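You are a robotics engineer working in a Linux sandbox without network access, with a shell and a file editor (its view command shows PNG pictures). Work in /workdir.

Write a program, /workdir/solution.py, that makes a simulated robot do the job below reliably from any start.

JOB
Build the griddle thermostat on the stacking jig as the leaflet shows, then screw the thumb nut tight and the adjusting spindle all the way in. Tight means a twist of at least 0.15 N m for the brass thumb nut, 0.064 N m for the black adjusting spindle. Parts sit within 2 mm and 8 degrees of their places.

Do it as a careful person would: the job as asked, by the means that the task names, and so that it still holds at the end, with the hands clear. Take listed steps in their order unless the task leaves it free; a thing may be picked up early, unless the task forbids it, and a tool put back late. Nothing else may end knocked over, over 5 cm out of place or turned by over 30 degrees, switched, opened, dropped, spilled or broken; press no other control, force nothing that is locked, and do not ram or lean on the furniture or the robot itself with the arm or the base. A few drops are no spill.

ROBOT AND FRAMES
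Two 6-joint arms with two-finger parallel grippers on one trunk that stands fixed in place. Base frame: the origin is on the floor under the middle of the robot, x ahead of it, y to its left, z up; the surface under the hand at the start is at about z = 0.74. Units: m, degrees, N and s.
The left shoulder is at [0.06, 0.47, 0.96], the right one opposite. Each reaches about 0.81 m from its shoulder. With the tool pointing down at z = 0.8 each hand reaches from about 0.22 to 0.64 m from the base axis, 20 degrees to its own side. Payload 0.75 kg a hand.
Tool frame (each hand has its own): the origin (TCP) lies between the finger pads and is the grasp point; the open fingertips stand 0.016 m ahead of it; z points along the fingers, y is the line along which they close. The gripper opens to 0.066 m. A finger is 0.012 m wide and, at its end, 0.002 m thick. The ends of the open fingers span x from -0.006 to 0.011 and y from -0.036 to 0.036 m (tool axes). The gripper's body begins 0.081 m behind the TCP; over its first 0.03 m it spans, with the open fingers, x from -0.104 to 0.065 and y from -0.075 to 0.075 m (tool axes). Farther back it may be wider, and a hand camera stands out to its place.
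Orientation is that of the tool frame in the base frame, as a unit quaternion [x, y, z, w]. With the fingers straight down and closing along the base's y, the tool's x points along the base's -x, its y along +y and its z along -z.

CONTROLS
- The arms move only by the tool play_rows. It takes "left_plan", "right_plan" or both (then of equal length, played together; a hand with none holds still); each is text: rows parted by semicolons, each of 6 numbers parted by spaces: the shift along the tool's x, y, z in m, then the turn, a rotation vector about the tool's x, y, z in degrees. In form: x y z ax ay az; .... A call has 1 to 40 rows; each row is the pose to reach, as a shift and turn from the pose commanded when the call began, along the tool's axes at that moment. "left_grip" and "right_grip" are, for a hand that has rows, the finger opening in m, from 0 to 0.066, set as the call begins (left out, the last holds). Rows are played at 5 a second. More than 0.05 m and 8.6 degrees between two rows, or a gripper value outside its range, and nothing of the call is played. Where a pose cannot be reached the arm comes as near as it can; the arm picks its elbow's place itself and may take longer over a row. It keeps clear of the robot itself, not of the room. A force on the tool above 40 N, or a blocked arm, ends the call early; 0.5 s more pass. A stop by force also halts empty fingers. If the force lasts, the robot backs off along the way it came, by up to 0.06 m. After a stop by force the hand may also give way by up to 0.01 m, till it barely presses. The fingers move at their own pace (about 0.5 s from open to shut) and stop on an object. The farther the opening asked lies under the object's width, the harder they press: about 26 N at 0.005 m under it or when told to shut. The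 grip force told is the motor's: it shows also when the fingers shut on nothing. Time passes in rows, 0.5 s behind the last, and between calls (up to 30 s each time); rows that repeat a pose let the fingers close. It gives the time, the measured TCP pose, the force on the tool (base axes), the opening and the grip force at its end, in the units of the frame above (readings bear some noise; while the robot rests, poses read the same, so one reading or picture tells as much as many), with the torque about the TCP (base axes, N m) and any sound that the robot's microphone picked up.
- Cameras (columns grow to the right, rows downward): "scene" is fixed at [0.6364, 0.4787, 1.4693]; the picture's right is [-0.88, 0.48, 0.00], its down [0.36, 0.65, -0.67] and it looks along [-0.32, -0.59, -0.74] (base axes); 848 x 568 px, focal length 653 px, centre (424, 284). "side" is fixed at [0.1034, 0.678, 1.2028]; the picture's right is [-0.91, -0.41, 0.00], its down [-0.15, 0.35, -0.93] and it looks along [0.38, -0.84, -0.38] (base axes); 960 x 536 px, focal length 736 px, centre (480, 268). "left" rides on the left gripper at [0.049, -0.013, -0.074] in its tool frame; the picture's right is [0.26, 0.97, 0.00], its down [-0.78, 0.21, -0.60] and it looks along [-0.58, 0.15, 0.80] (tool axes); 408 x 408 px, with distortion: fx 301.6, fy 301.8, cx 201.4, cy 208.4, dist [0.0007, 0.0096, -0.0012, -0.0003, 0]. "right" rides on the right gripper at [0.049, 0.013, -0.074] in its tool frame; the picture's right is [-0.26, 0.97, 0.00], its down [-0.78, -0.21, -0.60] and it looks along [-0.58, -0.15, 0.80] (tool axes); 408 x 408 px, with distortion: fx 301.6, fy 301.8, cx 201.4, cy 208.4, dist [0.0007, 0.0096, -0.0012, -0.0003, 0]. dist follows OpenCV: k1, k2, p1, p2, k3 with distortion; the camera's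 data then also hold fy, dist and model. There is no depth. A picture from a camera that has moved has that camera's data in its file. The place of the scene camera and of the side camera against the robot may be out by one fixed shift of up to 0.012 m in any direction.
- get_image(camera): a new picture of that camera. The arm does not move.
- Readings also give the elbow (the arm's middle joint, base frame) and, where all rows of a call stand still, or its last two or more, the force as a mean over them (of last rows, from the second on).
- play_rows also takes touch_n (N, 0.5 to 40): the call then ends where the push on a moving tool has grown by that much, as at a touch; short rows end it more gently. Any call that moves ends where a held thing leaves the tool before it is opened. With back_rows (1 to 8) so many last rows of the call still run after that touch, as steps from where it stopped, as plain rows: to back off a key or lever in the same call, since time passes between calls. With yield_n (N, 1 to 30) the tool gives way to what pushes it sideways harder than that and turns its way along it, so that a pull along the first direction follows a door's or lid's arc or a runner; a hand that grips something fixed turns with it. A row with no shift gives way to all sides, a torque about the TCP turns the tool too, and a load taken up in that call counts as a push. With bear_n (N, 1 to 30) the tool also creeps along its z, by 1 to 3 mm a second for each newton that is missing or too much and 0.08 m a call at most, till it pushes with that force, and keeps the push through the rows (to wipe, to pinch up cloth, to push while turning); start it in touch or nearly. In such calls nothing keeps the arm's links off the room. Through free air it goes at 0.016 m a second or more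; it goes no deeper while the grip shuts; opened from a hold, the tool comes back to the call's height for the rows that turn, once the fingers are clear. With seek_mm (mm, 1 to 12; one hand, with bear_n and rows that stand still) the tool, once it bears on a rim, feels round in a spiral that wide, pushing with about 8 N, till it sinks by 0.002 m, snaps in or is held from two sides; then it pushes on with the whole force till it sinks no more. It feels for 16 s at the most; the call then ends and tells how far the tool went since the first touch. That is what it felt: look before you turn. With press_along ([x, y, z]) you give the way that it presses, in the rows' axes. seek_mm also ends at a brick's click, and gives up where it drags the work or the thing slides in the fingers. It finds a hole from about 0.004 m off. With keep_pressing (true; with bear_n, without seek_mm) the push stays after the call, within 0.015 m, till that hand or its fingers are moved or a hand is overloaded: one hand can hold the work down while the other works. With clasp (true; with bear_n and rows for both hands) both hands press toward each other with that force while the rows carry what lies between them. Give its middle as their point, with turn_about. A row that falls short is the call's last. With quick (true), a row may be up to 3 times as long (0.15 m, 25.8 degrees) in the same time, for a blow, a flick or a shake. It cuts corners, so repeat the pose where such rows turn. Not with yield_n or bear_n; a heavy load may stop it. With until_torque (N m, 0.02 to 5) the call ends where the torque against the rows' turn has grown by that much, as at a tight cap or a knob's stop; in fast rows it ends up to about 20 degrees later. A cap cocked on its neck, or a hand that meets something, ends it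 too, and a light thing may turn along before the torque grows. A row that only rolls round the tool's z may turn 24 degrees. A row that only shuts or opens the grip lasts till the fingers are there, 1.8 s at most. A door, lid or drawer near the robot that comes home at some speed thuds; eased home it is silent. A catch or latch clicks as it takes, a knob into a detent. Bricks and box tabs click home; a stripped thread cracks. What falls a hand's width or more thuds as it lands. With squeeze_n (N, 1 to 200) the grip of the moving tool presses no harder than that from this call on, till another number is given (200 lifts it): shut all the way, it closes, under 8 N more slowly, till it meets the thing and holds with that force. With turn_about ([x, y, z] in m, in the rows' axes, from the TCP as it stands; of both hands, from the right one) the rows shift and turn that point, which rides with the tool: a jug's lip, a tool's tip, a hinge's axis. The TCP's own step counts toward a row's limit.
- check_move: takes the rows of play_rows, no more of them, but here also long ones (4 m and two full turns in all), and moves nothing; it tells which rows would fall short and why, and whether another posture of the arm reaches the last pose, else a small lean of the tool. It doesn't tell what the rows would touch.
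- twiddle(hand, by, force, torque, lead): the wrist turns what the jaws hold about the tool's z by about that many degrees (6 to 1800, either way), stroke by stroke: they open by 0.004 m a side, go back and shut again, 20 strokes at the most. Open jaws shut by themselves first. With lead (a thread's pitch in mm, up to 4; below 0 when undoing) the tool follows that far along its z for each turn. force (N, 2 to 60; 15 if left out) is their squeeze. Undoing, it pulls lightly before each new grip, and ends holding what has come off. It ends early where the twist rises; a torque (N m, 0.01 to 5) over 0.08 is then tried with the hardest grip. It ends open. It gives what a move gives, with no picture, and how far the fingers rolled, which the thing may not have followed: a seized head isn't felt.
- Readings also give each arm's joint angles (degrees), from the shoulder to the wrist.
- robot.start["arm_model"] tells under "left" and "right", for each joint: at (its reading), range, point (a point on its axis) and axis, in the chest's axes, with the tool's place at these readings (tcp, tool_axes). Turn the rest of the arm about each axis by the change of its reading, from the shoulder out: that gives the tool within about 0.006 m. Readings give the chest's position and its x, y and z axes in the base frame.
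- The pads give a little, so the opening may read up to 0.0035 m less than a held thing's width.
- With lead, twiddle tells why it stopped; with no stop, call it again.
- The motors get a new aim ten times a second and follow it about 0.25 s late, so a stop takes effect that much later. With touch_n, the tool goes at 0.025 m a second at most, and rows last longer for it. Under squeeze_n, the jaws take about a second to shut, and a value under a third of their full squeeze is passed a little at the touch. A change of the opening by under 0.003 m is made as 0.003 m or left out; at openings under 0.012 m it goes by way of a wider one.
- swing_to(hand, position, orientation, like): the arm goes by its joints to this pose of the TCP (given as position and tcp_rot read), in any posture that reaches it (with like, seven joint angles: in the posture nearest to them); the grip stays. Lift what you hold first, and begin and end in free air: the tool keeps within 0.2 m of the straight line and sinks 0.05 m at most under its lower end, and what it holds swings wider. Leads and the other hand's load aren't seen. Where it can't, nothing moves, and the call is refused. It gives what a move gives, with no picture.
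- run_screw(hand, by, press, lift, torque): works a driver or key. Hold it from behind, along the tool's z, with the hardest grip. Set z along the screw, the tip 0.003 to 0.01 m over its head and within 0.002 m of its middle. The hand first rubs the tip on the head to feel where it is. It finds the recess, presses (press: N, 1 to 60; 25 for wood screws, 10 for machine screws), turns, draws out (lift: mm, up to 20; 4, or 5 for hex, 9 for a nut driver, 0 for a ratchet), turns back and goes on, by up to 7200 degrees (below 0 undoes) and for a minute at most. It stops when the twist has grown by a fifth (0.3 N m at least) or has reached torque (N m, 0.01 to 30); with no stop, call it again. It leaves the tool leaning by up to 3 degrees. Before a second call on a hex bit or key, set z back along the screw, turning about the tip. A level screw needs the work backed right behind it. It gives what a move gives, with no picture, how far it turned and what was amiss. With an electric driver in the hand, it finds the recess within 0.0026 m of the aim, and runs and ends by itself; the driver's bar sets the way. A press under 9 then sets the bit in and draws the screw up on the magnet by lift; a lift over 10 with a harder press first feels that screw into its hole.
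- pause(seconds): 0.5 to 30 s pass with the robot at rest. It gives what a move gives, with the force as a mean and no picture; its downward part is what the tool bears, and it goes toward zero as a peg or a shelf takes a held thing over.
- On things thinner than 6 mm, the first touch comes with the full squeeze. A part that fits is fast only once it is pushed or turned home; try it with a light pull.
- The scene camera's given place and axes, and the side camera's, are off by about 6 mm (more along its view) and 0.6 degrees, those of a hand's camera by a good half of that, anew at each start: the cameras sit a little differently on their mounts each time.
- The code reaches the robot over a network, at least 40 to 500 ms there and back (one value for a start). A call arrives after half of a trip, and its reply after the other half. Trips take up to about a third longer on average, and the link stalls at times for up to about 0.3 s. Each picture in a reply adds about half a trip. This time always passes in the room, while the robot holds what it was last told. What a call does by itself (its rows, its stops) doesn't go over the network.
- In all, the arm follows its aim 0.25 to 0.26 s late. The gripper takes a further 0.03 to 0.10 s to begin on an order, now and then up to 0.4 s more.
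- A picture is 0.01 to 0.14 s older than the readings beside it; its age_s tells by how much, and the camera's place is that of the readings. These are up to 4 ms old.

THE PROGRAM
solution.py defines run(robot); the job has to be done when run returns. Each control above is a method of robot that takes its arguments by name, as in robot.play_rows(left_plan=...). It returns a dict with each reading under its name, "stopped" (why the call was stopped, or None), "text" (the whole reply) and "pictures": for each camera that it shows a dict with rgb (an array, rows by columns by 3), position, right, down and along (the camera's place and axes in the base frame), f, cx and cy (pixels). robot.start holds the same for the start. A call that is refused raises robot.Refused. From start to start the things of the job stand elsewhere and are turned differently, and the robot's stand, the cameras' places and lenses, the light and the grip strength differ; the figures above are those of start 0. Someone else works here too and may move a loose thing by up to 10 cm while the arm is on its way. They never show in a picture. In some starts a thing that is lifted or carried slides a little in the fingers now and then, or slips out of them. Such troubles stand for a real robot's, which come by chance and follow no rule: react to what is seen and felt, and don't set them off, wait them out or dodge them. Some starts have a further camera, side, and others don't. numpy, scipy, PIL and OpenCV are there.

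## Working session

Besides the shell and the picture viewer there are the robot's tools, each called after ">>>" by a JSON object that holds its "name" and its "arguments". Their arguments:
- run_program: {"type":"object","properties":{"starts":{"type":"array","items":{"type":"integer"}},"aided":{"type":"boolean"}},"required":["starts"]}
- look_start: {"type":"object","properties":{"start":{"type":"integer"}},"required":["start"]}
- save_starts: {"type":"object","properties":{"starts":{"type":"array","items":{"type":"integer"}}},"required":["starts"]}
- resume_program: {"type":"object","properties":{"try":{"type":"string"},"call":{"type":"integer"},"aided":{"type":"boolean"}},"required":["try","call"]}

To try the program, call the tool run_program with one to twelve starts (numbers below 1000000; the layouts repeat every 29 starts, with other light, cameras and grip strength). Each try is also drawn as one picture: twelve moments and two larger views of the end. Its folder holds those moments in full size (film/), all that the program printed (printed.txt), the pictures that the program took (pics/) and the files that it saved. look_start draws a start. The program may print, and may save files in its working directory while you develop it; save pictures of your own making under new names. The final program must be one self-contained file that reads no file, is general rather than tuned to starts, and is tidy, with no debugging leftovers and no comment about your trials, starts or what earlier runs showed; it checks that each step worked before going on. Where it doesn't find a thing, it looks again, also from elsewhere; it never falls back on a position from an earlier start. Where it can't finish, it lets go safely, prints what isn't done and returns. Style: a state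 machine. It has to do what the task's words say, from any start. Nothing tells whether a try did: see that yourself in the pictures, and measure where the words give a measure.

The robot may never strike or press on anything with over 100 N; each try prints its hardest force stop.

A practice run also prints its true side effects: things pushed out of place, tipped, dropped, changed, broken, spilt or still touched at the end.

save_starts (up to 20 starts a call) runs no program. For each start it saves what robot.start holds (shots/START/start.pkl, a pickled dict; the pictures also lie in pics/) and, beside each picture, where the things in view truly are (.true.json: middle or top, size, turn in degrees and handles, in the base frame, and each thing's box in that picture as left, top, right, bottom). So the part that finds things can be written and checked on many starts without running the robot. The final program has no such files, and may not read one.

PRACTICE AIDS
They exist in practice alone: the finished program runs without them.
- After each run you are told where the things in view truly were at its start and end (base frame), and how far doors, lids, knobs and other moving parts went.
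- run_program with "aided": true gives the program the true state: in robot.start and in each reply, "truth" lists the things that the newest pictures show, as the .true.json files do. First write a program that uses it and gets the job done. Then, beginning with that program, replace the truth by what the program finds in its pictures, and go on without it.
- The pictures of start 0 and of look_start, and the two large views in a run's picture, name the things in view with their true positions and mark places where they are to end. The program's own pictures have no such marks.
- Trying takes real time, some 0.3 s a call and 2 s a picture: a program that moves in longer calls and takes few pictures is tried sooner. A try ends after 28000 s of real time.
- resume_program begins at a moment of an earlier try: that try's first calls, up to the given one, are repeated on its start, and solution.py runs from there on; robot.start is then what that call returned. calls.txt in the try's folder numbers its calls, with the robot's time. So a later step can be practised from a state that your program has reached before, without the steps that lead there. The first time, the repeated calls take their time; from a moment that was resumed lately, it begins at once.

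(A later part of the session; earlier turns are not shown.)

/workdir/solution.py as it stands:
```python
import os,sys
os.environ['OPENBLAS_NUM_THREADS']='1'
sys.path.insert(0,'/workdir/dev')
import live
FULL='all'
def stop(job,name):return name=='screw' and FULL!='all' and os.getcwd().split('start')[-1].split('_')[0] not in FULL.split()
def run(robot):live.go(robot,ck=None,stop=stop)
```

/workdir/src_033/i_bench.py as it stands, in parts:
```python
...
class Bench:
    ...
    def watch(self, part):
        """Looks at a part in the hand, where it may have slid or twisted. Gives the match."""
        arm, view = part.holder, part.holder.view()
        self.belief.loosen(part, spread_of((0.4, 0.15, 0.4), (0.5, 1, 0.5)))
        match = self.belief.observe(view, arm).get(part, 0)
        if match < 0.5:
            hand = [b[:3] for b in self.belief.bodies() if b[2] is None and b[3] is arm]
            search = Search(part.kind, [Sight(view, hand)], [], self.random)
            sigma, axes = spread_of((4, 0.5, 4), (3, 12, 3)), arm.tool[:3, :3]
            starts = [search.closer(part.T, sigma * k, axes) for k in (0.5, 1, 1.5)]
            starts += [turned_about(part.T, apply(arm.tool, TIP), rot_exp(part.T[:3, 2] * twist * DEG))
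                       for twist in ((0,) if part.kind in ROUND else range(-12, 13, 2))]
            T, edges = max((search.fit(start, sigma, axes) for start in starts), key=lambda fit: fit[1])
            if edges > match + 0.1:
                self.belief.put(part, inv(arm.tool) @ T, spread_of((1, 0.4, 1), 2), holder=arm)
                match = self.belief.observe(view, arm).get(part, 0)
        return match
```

```bash
cd /workdir && sed -i 's/range(-12, 13, 2))\]/range(-45, 46, 3))]/' src/i_bench.py && grep -n "range(-45" src/i_bench.py && cat src/j_job.py
```

```text
310:                       for twist in ((0,) if part.kind in ROUND else range(-45, 46, 3))]
# ---------------------------------------------------------------- the job

class Step:
    """One step of the leaflet. In mm on the jig: the part's seat, the mouth it must find, and the highest thing under it."""

    def __init__(self, kind, seat, mouth, top=44, along=0, lead=0):
        self.kind, self.seat, self.mouth, self.top = kind, seat * MM, mouth * MM, top * MM
        self.along, self.lead = along * MM, np.array([lead * MM, 0, 0])


class Thread:
    """How a part is screwed: its height when home and the fingertips' height on it (mm), squeeze (N) and twist (N m)."""

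    def __init__(self, home, hold, squeeze, twist):
        self.home, self.hold, self.squeeze, self.twist, self.pitch = home * MM, hold, squeeze, twist, MM


STEPS = (Step('bracket', 0, 5.6, 25.5, lead=-22), Step('bimetal', 2.5, 44), Step('tube', 3.7, 44),
         Step('ring', 3.7, 29.7), Step('brass', 11.7, 29.7), Step('ring', 12.8, 29.7), Step('copper', 20.8, 29.7),
         Step('ring', 21.9, 29.7), Step('bridge', 30.1, 44), Step('nut', 38.6, 44),
         Step('spindle', 31, 41.7, 41.7, along=44))
THREADS = {'nut': Thread(32.6, 6.5, 28, 0.2), 'spindle': Thread(24.6, 28.5, 12, 0.1)}
JIG_ROOM = Block((-44, 76), (-27, 27), (0, 80), None)


class Job:
    """The state machine. Each state is a method that gives the next state."""

    def __init__(self, robot):
        self.bench, self.refused = Bench(robot), robot.Refused
        self.belief, self.things, self.arms = self.bench.belief, self.bench.things, self.bench.arms
        self.steps, self.visits, self.shunned, self.passed, self.fumbles = list(STEPS), {}, [], [], 0
        self.part = self.carry = self.arm = None
        self.stalled = False

    def run(self):
        state = self.start
        while state:
            key = len(self.steps), state.__name__
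            self.visits[key] = self.visits.get(key, 0) + 1
            if self.visits[key] > PATIENCE.get(state.__name__, 10):
                state = self.give_up
            try:
                state = state()
            except (Stuck, self.refused, np.linalg.LinAlgError) as trouble:
                print('%s: %s' % (state.__name__, trouble))
                state = {self.give_up: self.finish, self.finish: None}.get(state, self.recover)

    # What the states go by.

    def loose(self):
        return [t for t in self.things if not t.fixed]

    def step_of(self, part):
        return next(s for s in self.steps if s.kind == part.kind)

    def seat(self, step, height=None):
        """The pose of a step's part on the stack, on its seat or at another height."""
        jig = self.bench.known('jig')[0].T
        brackets = [t.T for t in self.bench.known('bracket') if t.fixed]
        base = brackets[0] if brackets else jig
        guides = apply(jig, [0.026, 0, 0]) - base[:3, 3]
        yaw = np.arctan2(guides[1], guides[0]) if step.kind in STRIPS[:3] else yaw_of(base)
        T = pose([*base[:2, 3], jig[2, 3]], rot_z(yaw)) @ pose([step.along, 0, step.seat if height is None else height])
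        if step.kind == 'spindle':
            for bridge in (t for t in self.bench.known('bridge') if t.fixed):
                T[:2, 3] = apply(bridge.T, [step.along, 0, 0])[:2]
        return T

    def tool_for(self, height):
        """The tool's pose that brings the held part to this height over the jig, turned as planned."""
        spin = pose(self.spin[:3, 3] * [1, 1, 0] + UP * self.spin[2, 3] * (self.spin[2, 2] < 0), self.spin[:3, :3])
        return self.seat(self.steps[0], height) @ spin @ inv(self.part.own)

    def height_of_part(self):
        """The height over the jig of the part's underside at its hole, whichever way up it is."""
        middle = self.part.shape.centre * UP if self.part.kind in TWO_ENDED else 0 * UP
        return apply(self.part.T, middle)[2] - middle[2] - self.bench.known('jig')[0].T[2, 3]

    def on_jig(self, part):
        return JIG_ROOM.depth(apply(inv(self.bench.known('jig')[0].T) @ part.T, part.shape.P)).min() < 0

    def over_seat(self):
        """Whether the part is the next one of the stack and is at least on its way down to its seat."""
        step = self.steps[0]
        return (self.part.kind == step.kind and self.height_of_part() < step.top + 0.004
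                and norm(self.part.T[:2, 3] - self.seat(step)[:2, 3]) < 0.005)

    def seated(self):
        part, step = self.part, self.steps[0]
        return (self.over_seat() and self.height_of_part() < step.seat + 3.5 * MM
                and (part.T[2, 2] > 0.9 or part.kind in TWO_ENDED and part.T[2, 2] < -0.9)
                and (part.kind in ROUND or abs(gap(part.T, self.seat(step))[5]) < 7 * DEG))

    def gripping(self):
        return self.arm.opening > self.width - min(5 * MM, self.width / 2) or self.width < 3 * MM

    def watch(self):
        if not self.gripping() or self.bench.watch(self.part) < 0.25:
            raise Stuck('the %s is not in the hand as it should be' % self.part.kind)

    def take_hold(self, arm, width):
        """Shuts the jaws on the part, which they draw to their middle."""
        self.arm, self.width, self.misses = arm, width, 0
        arm.jaws(0, squeeze_n=200)
        own = inv(arm.tool) @ self.part.T
        own[1, 3] -= apply(own @ self.grip.T, TIP)[1] - TIP[1]
        self.belief.put(self.part, own, spread_of((1, 0.5, 1), (3, 4, 2)), holder=arm)

    def let_go(self, T, sigma):
        self.arm.jaws(self.width + RELEASE_PLAY)
        self.belief.put(self.part, T, sigma)
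        self.bench.rise(self.arm)

    def tie_to_stack(self, height=None):
        """Takes the part to be on the stack, on its seat or at this height."""
        brackets = [t for t in self.bench.known('bracket') if t.fixed]
        sigma = spread_of(0.3, (0.5, 0.5, 0.01 if self.part.kind in ROUND else 2))
        self.belief.put(self.part, self.seat(self.steps[0], height), sigma, on=(brackets or self.bench.known('jig'))[0])
        for bracket in brackets:
            self.belief.loosen(bracket, spread_of((0.3, 0.3, 0), (0, 0, 0.5)))

    def leave_on_stack(self):
        self.let_go(self.part.T, spread_of(1, 2))
        self.tie_to_stack()

    def set_down(self, place):
        arm, part = self.arm, self.part
        self.bench.travel(arm, self.bench.over(arm, place @ inv(part.own)))
        self.bench.watch(part)
        for height in (12, 4, -1):
            arm.glide(shifted(place, UP * height * MM) @ inv(part.own), 0.004)
        self.let_go(shifted(place, (part.T[:3, 3] - place[:3, 3]) * [1, 1, 0]), spread_of((1, 1, 0.3), (0.5, 0.5, 2)))

    def close_in(self, arm, goal, away):
        """Brings the open hand to a pose that goes with the part's, looking on the way. False if it does not show."""
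        for distance in (0.04, 0.014):
            arm.glide(shifted(goal(), away * distance))
            if self.bench.look(arm).get(self.part, 0) < 0.35:
                return False
        arm.glide(shifted(goal(), away * 0.004), 0.004)
        for _ in range(3):
            arm.glide(shifted(goal(), away * -0.0003), 0.002)
            miss = gap(arm.tool, goal())[:3]
            if norm(cross(miss, away)) < 1.2 * MM and -1.5 * MM < miss @ away < 0.7 * MM:
                break
        return True

    # The states.

    def start(self):
        for arm in self.arms:
            arm.anchor(arm.q)
        return self.survey_fixtures

    def survey_fixtures(self):
        """Finds the jig, the holders and the leaflet, and learns from them how far the arms' readings are off."""
        bench = self.bench
        for thing in list(self.things):
            self.belief.drop(thing)
        self.shots = bench.sweep()
        if not bench.find_jig(self.shots):
            return self.survey_fixtures
        bench.calibrate(self.shots, afresh=True)
        bench.find(['leaflet'], self.shots, -1)
        bench.seek(HOLDERS, self.shots)
        bench.gauge_stretch()
        bench.calibrate(self.shots, afresh=True)
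        return self.survey_parts

    def survey_parts(self):
        bench = self.bench
        for part in self.loose():
            self.belief.drop(part)
        shots, self.shots = self.shots, []
        if not shots:
            shots = bench.sweep()
            bench.calibrate(shots)
        for holder in [t for t in self.things if t.kind in HOLDERS]:
            more = [shot for view in ((5, 0), (25, 45)) for shot in bench.shoot(holder.T[:3, 3], 0.21, *view)]
            bench.calibrate(more)
            shots += more
        bench.seek([s.kind for s in self.steps], shots)
        bench.calibrate(shots, afresh=len(self.steps) == len(STEPS))
        return self.choose

    def choose(self):
        """Picks the part to move next: one that lies on the jig, or else the next step's."""
        if not self.steps:
            return self.finish
        loose = [t for t in self.loose() if t not in self.passed]
        wanted = [t for t in loose if t.kind == self.steps[0].kind]
        if not wanted:
            return self.survey_parts

        def crowding(part):
            return norm(apply(part.T, part.shape.P[::8])[:, None] - cloud_of(
                [t for t in self.things if t is not part], part.T[:3, 3], 1)[::3]).min()

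        self.part = next(filter(self.on_jig, loose), None) or max(wanted, key=crowding)
        return self.locate

    def locate(self):
        self.part = self.bench.find_again(self.part)
        if not self.part:
            return self.survey_parts
        if not self.seated():
            return self.plan
        self.tie_to_stack(self.height_of_part() if self.part.kind in THREADS else None)
        return self.accept

    def plan(self):
        step = self.step_of(self.part)
        self.carry = plan_carry(self.arms, self.part, self.seat(step), self.things, step is self.steps[0], self.shunned)
        return self.pick if self.carry and self.fumbles < 3 else self.push

    def push(self):
        """Pushes a part that cannot be taken where it lies into the open."""
        push, self.fumbles = plan_push(self.arms, self.part, self.things, self.bench.random), 0
        if push is None:
            return self.pick if self.carry else self.pass_over
        arm, start, end = push.arm, push.start @ push.grip.T, push.to @ push.grip.T
        self.bench.travel(arm, self.bench.over(arm, shifted(start, 0.03 * UP)), 0)
        for height in (0.03, 0.008):
            arm.glide(shifted(start, height * UP))
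            self.bench.look(arm)
        for T in (start, end):
            arm.glide(T, 0.003, touch_n=20)
        self.belief.put(self.part, shifted(self.part.T, 0.8 * (end - start)[:3, 3]), spread_of(10, 20))
        self.bench.rise(arm)
        return self.locate

    def pass_over(self):
        """Leaves a part where it is for now."""
        self.passed.append(self.part)
        return self.choose

    def pick(self):
        arm, part, self.grip = self.carry.arm, self.part, self.carry.grip
        self.arm, self.source = arm, self.carry.start
        if part.kind in ROUND:
            self.belief.put(part, self.carry.start, spread_of((1, 1, 0.15), 0.2) if abs(part.T[2, 2]) > 0.999
                            else spread_of(1, 2))
        self.belief.loosen(part, spread_of((1.5, 1.5, 0), (0, 0, 2 * (abs(part.T[2, 2]) < 0.999 or part.kind not in ROUND))))
        self.bench.travel(arm, self.bench.over(arm, shifted(part.T @ self.grip.T, 0.04 * UP)), self.grip.width + PICK_PLAY)
        if not self.close_in(arm, lambda: part.T @ self.grip.T, UP):
            return self.locate
        self.shunned.append(self.grip)
        self.fumbles += 1
        self.take_hold(arm, self.grip.width)
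        if self.gripping():
            arm.glide(shifted(arm.tool, 0.03 * UP), 0.006)
        self.watch()
        self.shunned.pop()
        self.fumbles = 0
        return self.hand_over if self.carry.route == 'hand' else self.route

    def hand_over(self):
        """Passes the part to the other hand, which takes it from its upper side."""
        giver, taker, part, width = self.arm, self.bench.other(self.arm), self.part, self.width
        self.grip, air = plan_handover(taker, part, width, self.seat(self.step_of(part)), self.things)
        if self.grip is None:
            return self.route
        self.bench.travel(giver, air @ inv(part.own))
        self.watch()
        self.bench.swing(taker, part.T @ self.grip.T @ pose([0, 0, -0.07]), self.grip.width + PICK_PLAY)
        self.bench.look(taker)
        if not self.close_in(taker, lambda: part.T @ self.grip.T, -taker.tool[:3, 2]):
            taker.glide(taker.tool @ pose([0, 0, -0.06]))
            return self.hand_over
        self.take_hold(taker, self.grip.width)
        giver.jaws(width + PICK_PLAY)
        giver.glide(giver.tool @ pose([0, 0, -0.07]))
        self.bench.park(giver)
        self.watch()
        return self.route

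    def route(self):
        """Decides, from how the part lies in the hand, whether it can go on the stack or must be laid down."""
        step = self.step_of(self.part)
        direct = step is self.steps[0] and self.misses < 2
        self.carry = plan_placing(self.arms, self.part, self.width, self.seat(step), self.things, direct)
        if self.carry is None:
            return self.put_back
        self.spin = inv(self.seat(step)) @ self.carry.to
        return self.thread if self.carry.route == 'goal' else self.lay_down

    def lay_down(self):
        self.set_down(self.carry.to)
        return self.choose

    def put_back(self):
        self.shunned.append(self.grip)
        self.set_down(self.source)
        return self.choose

    def thread(self):
        """Brings the part over the stack and feels it onto the stud, the tube, the pin or into the boss."""
        arm, part, step = self.arm, self.part, self.steps[0]
        self.bench.travel(arm, self.bench.over(arm, self.tool_for(step.top + 0.025)))
        for height in (0.025, 0.008):
            arm.glide(self.tool_for(step.top + height))
            self.watch()
        for attempt in range(9):
            arm.glide(self.tool_for(step.mouth + 0.003 + 0.002 * (part.kind == 'bracket')), 0.004)
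            self.watch()
            aside = (0.5 + 0.4 * self.misses) * MM * (attempt > 2) * rot_z(attempt * 2.4)[:, 0]
            if self.dip(apply(self.seat(step, step.mouth), step.lead) + aside):
                return self.lower
        return self.back_off

    def back_off(self):
        """Lifts the part off the stack after a try that failed, and looks at it against other ground."""
        self.misses += 1
        self.bench.hold_aside(self.arm)
        self.misses += self.bench.watch(self.part) < 0.25
        return self.route

    def dip(self, mouth):
        """Lines the part up by the finest joints and lowers it by the shoulder alone. True if it went past the mouth."""
        arm, part = self.arm, self.part
        lead = self.steps[0].lead + (2 * part.shape.centre if self.spin[2, 2] < 0 else 0)
        for trims_left in range(5, -1, -1):
            point = apply(part.T, lead)
            J = arm.effect(point)[:3, :6]
            third = max((2, 3, 4), key=lambda k: abs(np.linalg.det(J[:, [0, 1, k]])) * (0.2 if k == 2 else 1))
            J = J[:, [0, 1, third]]
            turn = np.linalg.solve(J, mouth - point)
            miss, height = (np.abs(turn) * norm(J.T))[::2], point[2] - mouth[2]
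            if not trims_left or miss.max() < 0.45 * MM and height > 0.3 * MM:
                break
            q = arm.q.copy()
            q[[0, third]] += turn[::2] * (miss > 0.3 * MM)
            height += J[2, ::2] @ turn[::2]
            if height < 0.8 * MM:
                q[1] += (2.5 * MM - height) / J[2, 1]
            arm.follow([q])
        q = arm.q.copy()
        q[1] -= (height + 4.5 * MM) / J[2, 1]
        arm.follow(np.linspace(arm.q, q, 5)[1:], rest=False)
        if apply(part.T, lead)[2] < mouth[2] - 1.7 * MM:
            self.watch()
        return apply(part.T, lead)[2] < mouth[2] - 1.7 * MM

    def lower(self):
        """Takes the part down to its seat, rocks it where it hangs, and lets go of it there or well on its way."""
        arm, step = self.arm, self.steps[0]
        target = step.seat + self.spin[2, 3] - (2 * self.part.shape.centre[2] if self.spin[2, 2] < 0 else 0)
        hangs = 0
        while hangs < 3 and self.height_of_part() > target + (1.2 + 1.5 * hangs) * MM:
            height = self.height_of_part()
            T = self.tool_for(max(height - 0.007, target - 0.0025))
            for yaw in (hangs, -hangs, 0) if hangs else (0,):
                arm.glide(turned_about(T, self.seat(step)[:3, 3], rot_z(1.5 * yaw * DEG)), 0.003, rest=False)
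            if self.height_of_part() > max(height - 2 * MM, target + 1.2 * MM):
                hangs += 1
                self.watch()
        self.watch()
        if self.height_of_part() > step.mouth - (7 if step.kind == 'spindle' else 2.5) * MM:
            return self.back_off
        self.leave_on_stack()
        return self.check

    def check(self):
        """Looks from two sides whether the part sits on the stack as it should. If not, it is sought."""
        arm, part = self.arm, self.part
        self.belief.loosen(part, spread_of((0.2, 0.2, 2.5), (3, 3, 0)))
        signs = [self.bench.presence(part, arm.view(), arm)]
        for turn in (30, -30):
            signs += [self.bench.presence(part, shot.view, arm)
                      for shot in self.bench.shoot(part.T[:3, 3], 0.15, 40, turn, arms=[arm])]
            if np.mean(signs[-2:]) > 0.4 and self.seated():
                return self.accept
        return self.locate

    def accept(self):
        """Counts the part to the stack, and goes on to the next step unless it is still to be screwed."""
        self.part.fixed, thread = True, THREADS.get(self.part.kind)
        if thread and not (self.stalled and self.height_of_part() < thread.home + 1.2 * MM):
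            return self.screw
        self.steps.pop(0)
        self.part, self.passed, self.stalled = None, [], False
        return self.choose

    def screw(self):
        """Brings the open hand round the nut or the spindle, at the start of its arc."""
        part, thread = self.part, THREADS[self.part.kind]
        self.strokes = Strokes(self.arms, part.kind, self.seat(self.steps[0], thread.home), thread.hold,
                               [t for t in self.things if t is not part])
        self.arm = arm = self.strokes.arm
        self.turns, self.heights, self.gently, self.stalled = 0.0, [], False, False
        self.bench.travel(arm, self.bench.over(arm, shifted(self.along_arc()[0], 0.04 * UP)), self.strokes.opening)
        return self.stroke if self.close_in(arm, lambda: self.along_arc()[0], UP) else self.check

    def along_arc(self, sink=0.0):
        return self.strokes.tools(self.seat(self.steps[0], self.height_of_part() - sink)[:3, 3])

    def stroke(self):
        """Turns the part by one arc and goes back with open jaws.

        A long stroke ends where the part resists. Near home the strokes are short and go on while the fingers slip,
        so that their squeeze sets the twist.
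        """
        arm, part, thread = self.arm, self.part, THREADS[self.part.kind]
        short, self.gently = self.gently or self.height_of_part() < thread.home + 0.5 * MM, False
        try:
            arm.follow(arm.path_through(self.along_arc(0.0015)[1:8 if short else None]), 0, wait=6, rest=False,
                       squeeze_n=thread.squeeze, **({} if short else {'until_torque': thread.twist}))
        except Stuck as stop:
            if 'torque' not in str(stop):
                raise
            self.gently = True
        tools = self.along_arc()
        here = np.abs(arm.joints_for(tools) - arm.q).sum(1).argmin()
        arm.follow(arm.path_through(tools[here::-1]), self.strokes.opening, wait=4, rest=False)
        turns = (self.strokes.arc[0] - self.strokes.arc[here]) / (2 * np.pi)
        self.turns += turns
        part.own = shifted(part.own, -UP * np.clip(self.height_of_part() - thread.home, 0, turns * thread.pitch))
        self.belief.loosen(part, spread_of((0.05, 0.05, 0.4), (0.2, 0.2, 0)))
        return self.judge

    def judge(self):
        """Looks how far down the part is, to tell when it no longer follows the fingers. The first turn doesn't count."""
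        if self.bench.look(self.arm).get(self.part, 0) < 0.3:
            raise Stuck('the %s does not show' % self.part.kind)
        height = self.height_of_part()
        self.heights.append((self.turns, height))
        idle = self.turns - max([1] + [turns for turns, was in self.heights if was > height + 0.35 * MM])
        self.gently |= idle > 0.85
        if idle < 1.35:
            return self.stroke
        self.stalled = True
        self.bench.rise(self.arm)
        return self.check

    def recover(self):
        """After a move that went wrong: goes on with the part if it is still held, or else looks for it."""
        part, arm = self.part, self.arm
        if part and part.holder:
            arm = self.arm = part.holder
            seen = self.gripping() and self.bench.watch(part) > 0.25
            inside = self.over_seat() and self.height_of_part() < self.steps[0].mouth - 2.5 * MM
            if seen or self.gripping() and self.on_jig(part) and not inside:
                return self.lower if inside else self.back_off
            if self.over_seat():
                self.leave_on_stack()
                return self.check
            self.let_go(part.T, spread_of(3, 10))
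        elif part and part.fixed:
            arm.jaws(GRIPS[part.kind][0].width + PICK_PLAY)
        for arm in self.arms:
            self.bench.rise(arm)
        if part and part.fixed:
            return self.check
        return self.choose if self.bench.known('jig') else self.survey_fixtures

    def give_up(self):
        """Says what is not done, and puts a part that is still in a hand back where it was taken."""
        print('Not done:', ', '.join(step.kind for step in self.steps))
        if self.part and self.part.holder:
            self.set_down(self.source)
        return self.finish

    def finish(self):
        for arm in self.arms:
            self.bench.park(arm)
        return None


PATIENCE = {'survey_fixtures': 3, 'survey_parts': 4, 'choose': 20, 'locate': 15, 'stroke': 150, 'judge': 150}


def run(robot):
    Job(robot).run()
```

```bash
cd /workdir && cat build.py
```

```text
import glob
parts=[open(f).read().strip('\n') for f in sorted(glob.glob('/workdir/src/*.py'))]
open('/workdir/solution.py','w').write('\n\n\n'.join(parts)+'\n')
```

```bash
cd /workdir && grep -n "def knob_grips" -A28 src/*.py | head -70; python3 build.py && python3 -m py_compile solution.py && wc solution.py && grep -nE "open\(|pickle|truth|start [0-9]|run [0-9]|TODO|debug|/workdir" solution.py; grep -n "print(" solution.py; awk 'length>130' solution.py | wc -l
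```

```text
src/g_plan.py:61:def knob_grips(x, foot, top, width, worth, turns=range(0, 360, 15)):
src/g_plan.py-62-    """Grips on something that stands up from a strip."""
src/g_plan.py-63-    return [grip_at((x, 0, foot + 0.9 + corner_drop(lean)), turn, lean, width, worth - max(corner_drop(lean) - 2, 0))
src/g_plan.py-64-            for turn in turns for lean in LEANS if foot + corner_drop(lean) < top - 3.7]
src/g_plan.py-65-
src/g_plan.py-66-
src/g_plan.py-67-def tab_grips(x):
src/g_plan.py-68-    return knob_grips(x, 1.1, 11, 1.1, -3, (90, 270)) + knob_grips(x, 1.1, 11, 10, -6, (0, 180))
src/g_plan.py-69-
src/g_plan.py-70-
src/g_plan.py-71-def round_grips(height, centre, width, leans=()):
src/g_plan.py-72-    """Grips on a round part: from above with the fingertips at this height, and from other sides past its centre."""
src/g_plan.py-73-    return ([grip_at((reach_past(lean) * corner_drop(lean) / 5, 0, max(height, corner_drop(lean) + 0.5)), 0, lean, width)
src/g_plan.py-74-             for lean in LEANS]
src/g_plan.py-75-            + [grip_at((0, 0, centre), 0, lean, width, -1, min(3.5, width * 0.2)) for lean in leans])
src/g_plan.py-76-
src/g_plan.py-77-
src/g_plan.py-78-NEAR_HOLE = ((11, -0.5), (14, 0), (17, -0.5))
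src/g_plan.py-79-GRIPS = {
src/g_plan.py-80-    'bracket': [grip_at((0, 0, 20), turn, lean, 6) for turn in range(0, 360, 15) for lean in LEANS]
src/g_plan.py-81-    + [grip_at((0, 0, 20), turn, lean, 6, -2, 2.5) for turn in (90, 270) for lean in SIDEWAYS],
src/g_plan.py-82-    'bimetal': edge_grips(NEAR_HOLE + ((27, -0.5),), 1.2, (30, 35)) + eye_grips() + knob_grips(44, 1.2, 9, 7, -5),
src/g_plan.py-83-    'brass': edge_grips(NEAR_HOLE + ((27, -0.5),), 1.1, (30, 36)) + eye_grips() + tab_grips(-34.45),
src/g_plan.py-84-    'copper': edge_grips(NEAR_HOLE + ((21, -1.5),), 1.1, (30, 36)) + eye_grips() + tab_grips(-25.45),
src/g_plan.py-85-    'bridge': edge_grips(((13, 0), (17, 0), (22, -0.5), (27, -1.5)), 2.4, (30, 37, 44, 51, 58))
src/g_plan.py-86-    + eye_grips() + knob_grips(44, 2.4, 11.6, 14.6, -3)
src/g_plan.py-87-    + [grip_at((44, 0, 8.2), turn, lean, 14.6, -5, 2.5) for turn in (90, 270) for lean in (65, 75, -65, -75)],
src/g_plan.py-88-    'tube': round_grips(14, 15, 11.8, SIDEWAYS) + [grip_at((0, 0, 15), 0, lean, 11.8, -2.5, 0.6) for lean in SIDEWAYS],
src/g_plan.py-89-    'ring': round_grips(3.2, 4, 22),
  2470  15494 120653 solution.py
1404:def footprint(things):
1425:    raised = footprint([t for t in things if t.kind in FIXTURES])
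1432:    taken = smoothed(footprint([t for t in things if t.kind not in FIXTURES]), 0.012) > 0
1528:        allowed = smoothed(footprint([t for t in self.things if t.kind == 'leaflet']), 0.02) == 0
2042:                print('%s: %s' % (state.__name__, trouble))
2455:        print('Not done:', ', '.join(step.kind for step in self.steps))
0
```

```bash
cd /workdir && sed -n 1,140p solution.py; df -h /workdir | tail -1; free -m
```

```text
"""Builds the griddle thermostat on its jig, then screws the thumb nut tight and the spindle all the way in.

The hand cameras find the jig, the holders and the parts by fitting solid models to their pictures. The same fit
learns how far the arms' readings are off. A state machine, Job, then takes the parts in the leaflet's order: it plans
a grip, picks the part, turns it over or grips it anew if need be, feels it onto the stack, and looks whether it sits.
"""
import itertools

import cv2
import numpy as np
from scipy.optimize import least_squares
from scipy.spatial import ConvexHull
from scipy.spatial.transform import Rotation

MM = 0.001
DEG = np.pi / 180
UP = np.array([0.0, 0.0, 1.0])
TABLE_Z = 0.74
PLATFORM_X, PLATFORM_Z = 0.18, 0.833


# ---------------------------------------------------------------- poses

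def rot_x(a):
    c, s = np.cos(a), np.sin(a)
    return np.array([[1, 0, 0], [0, c, -s], [0, s, c]])


def rot_y(a):
    c, s = np.cos(a), np.sin(a)
    return np.array([[c, 0, s], [0, 1, 0], [-s, 0, c]])


def rot_z(a):
    c, s = np.cos(a), np.sin(a)
    return np.array([[c, -s, 0], [s, c, 0], [0, 0, 1]])


def rot_exp(w):
    return cv2.Rodrigues(np.array(w, float))[0]


def rot_log(R):
    return Rotation.from_matrix(R).as_rotvec()


def cross(a, b):
    a, b = np.asarray(a), np.asarray(b)
    return np.stack([a[..., 1] * b[..., 2] - a[..., 2] * b[..., 1],
                     a[..., 2] * b[..., 0] - a[..., 0] * b[..., 2],
                     a[..., 0] * b[..., 1] - a[..., 1] * b[..., 0]], -1)


def norm(v):
    return np.sqrt(np.sum(np.square(v), -1))


def unit(v):
    return v / (norm(v)[..., None] + 1e-12)


def wrap(a):
    return (a + np.pi) % (2 * np.pi) - np.pi


def pose(p=(0, 0, 0), R=np.eye(3)):
    T = np.eye(4)
    T[:3, :3], T[:3, 3] = R, p
    return T


def inv(T):
    return pose(-T[:3, :3].T @ T[:3, 3], T[:3, :3].T)


def apply(T, P):
    return np.asarray(P) @ T[:3, :3].T + T[:3, 3]


def spread_over(poses, P):
    """The points as they lie at each of several poses."""
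    return np.asarray(P) @ poses[..., :3, :3].swapaxes(-1, -2) + poses[..., None, :3, 3]


def shifted(T, d):
    return pose(T[:3, 3] + d, T[:3, :3])


def nudged(T, d):
    """T shifted by d[:3] and turned about its own origin by d[3:], in the outer frame's axes."""
    return pose(T[:3, 3] + d[:3], rot_exp(d[3:]) @ T[:3, :3])


def gap(A, B):
    """The nudge that takes pose B to pose A."""
    return np.r_[A[:3, 3] - B[:3, 3], rot_log(A[:3, :3] @ B[:3, :3].T)]


def turned_about(T, centre, R):
    return pose(centre + R @ (T[:3, 3] - centre), R @ T[:3, :3])


def nudged_about(T, centre, d):
    return shifted(turned_about(T, centre, rot_exp(d[3:])), d[:3])


def yaw_of(T):
    return np.arctan2(T[1, 0], T[0, 0])


def tilt_of(T):
    return np.arccos(np.clip(T[2, 2], -1, 1))


def skew(v):
    return np.array([[0, -v[2], v[1]], [v[2], 0, -v[0]], [-v[1], v[0], 0]])


# ---------------------------------------------------------------- solid shapes

class Block:
    """A box, given by its spans in mm. With other spans for its top, it tapers."""

    def __init__(self, x, y, z, stuff, top=None):
        spans = ((x, y), top or (x, y))
        self.corner = np.array([[[[spans[k][0][i], spans[k][1][j], z[k]] for k in (0, 1)]
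                                 for j in (0, 1)] for i in (0, 1)]) * MM
        self.stuff, self.rim = stuff, self.corner.reshape(-1, 3)
        self.sides = [np.take(self.corner, end, axis) for axis in range(3) for end in (0, 1)]
        N = unit(np.array([cross(f[1, 1] - f[0, 0], f[0, 1] - f[1, 0]) for f in self.sides]) / MM ** 2)
        middles = np.array([f.mean((0, 1)) for f in self.sides])
        self.N = N * np.sign(np.sum(N * (middles - middles.mean(0)), 1))[:, None]
        self.d = np.sum(self.N * middles, 1)

    def depth(self, P):
        """How far points lie outside (negative inside)."""
        d = P @ self.N.T - self.d
        d = np.maximum(d[..., ::2], d[..., 1::2])
        return norm(np.maximum(d, 0)) + np.minimum(d.max(-1), 0)

/dev/vda        252G  8.1G   74G  10% /
               total        used        free      shared  buff/cache   available
Mem:            3984         346        3671          13         181        3638
Swap:              0           0           0
```

```bash
cd /workdir && cp -r src src_034 && cp solution.py solution_034.py
```

```text
(no output)
```

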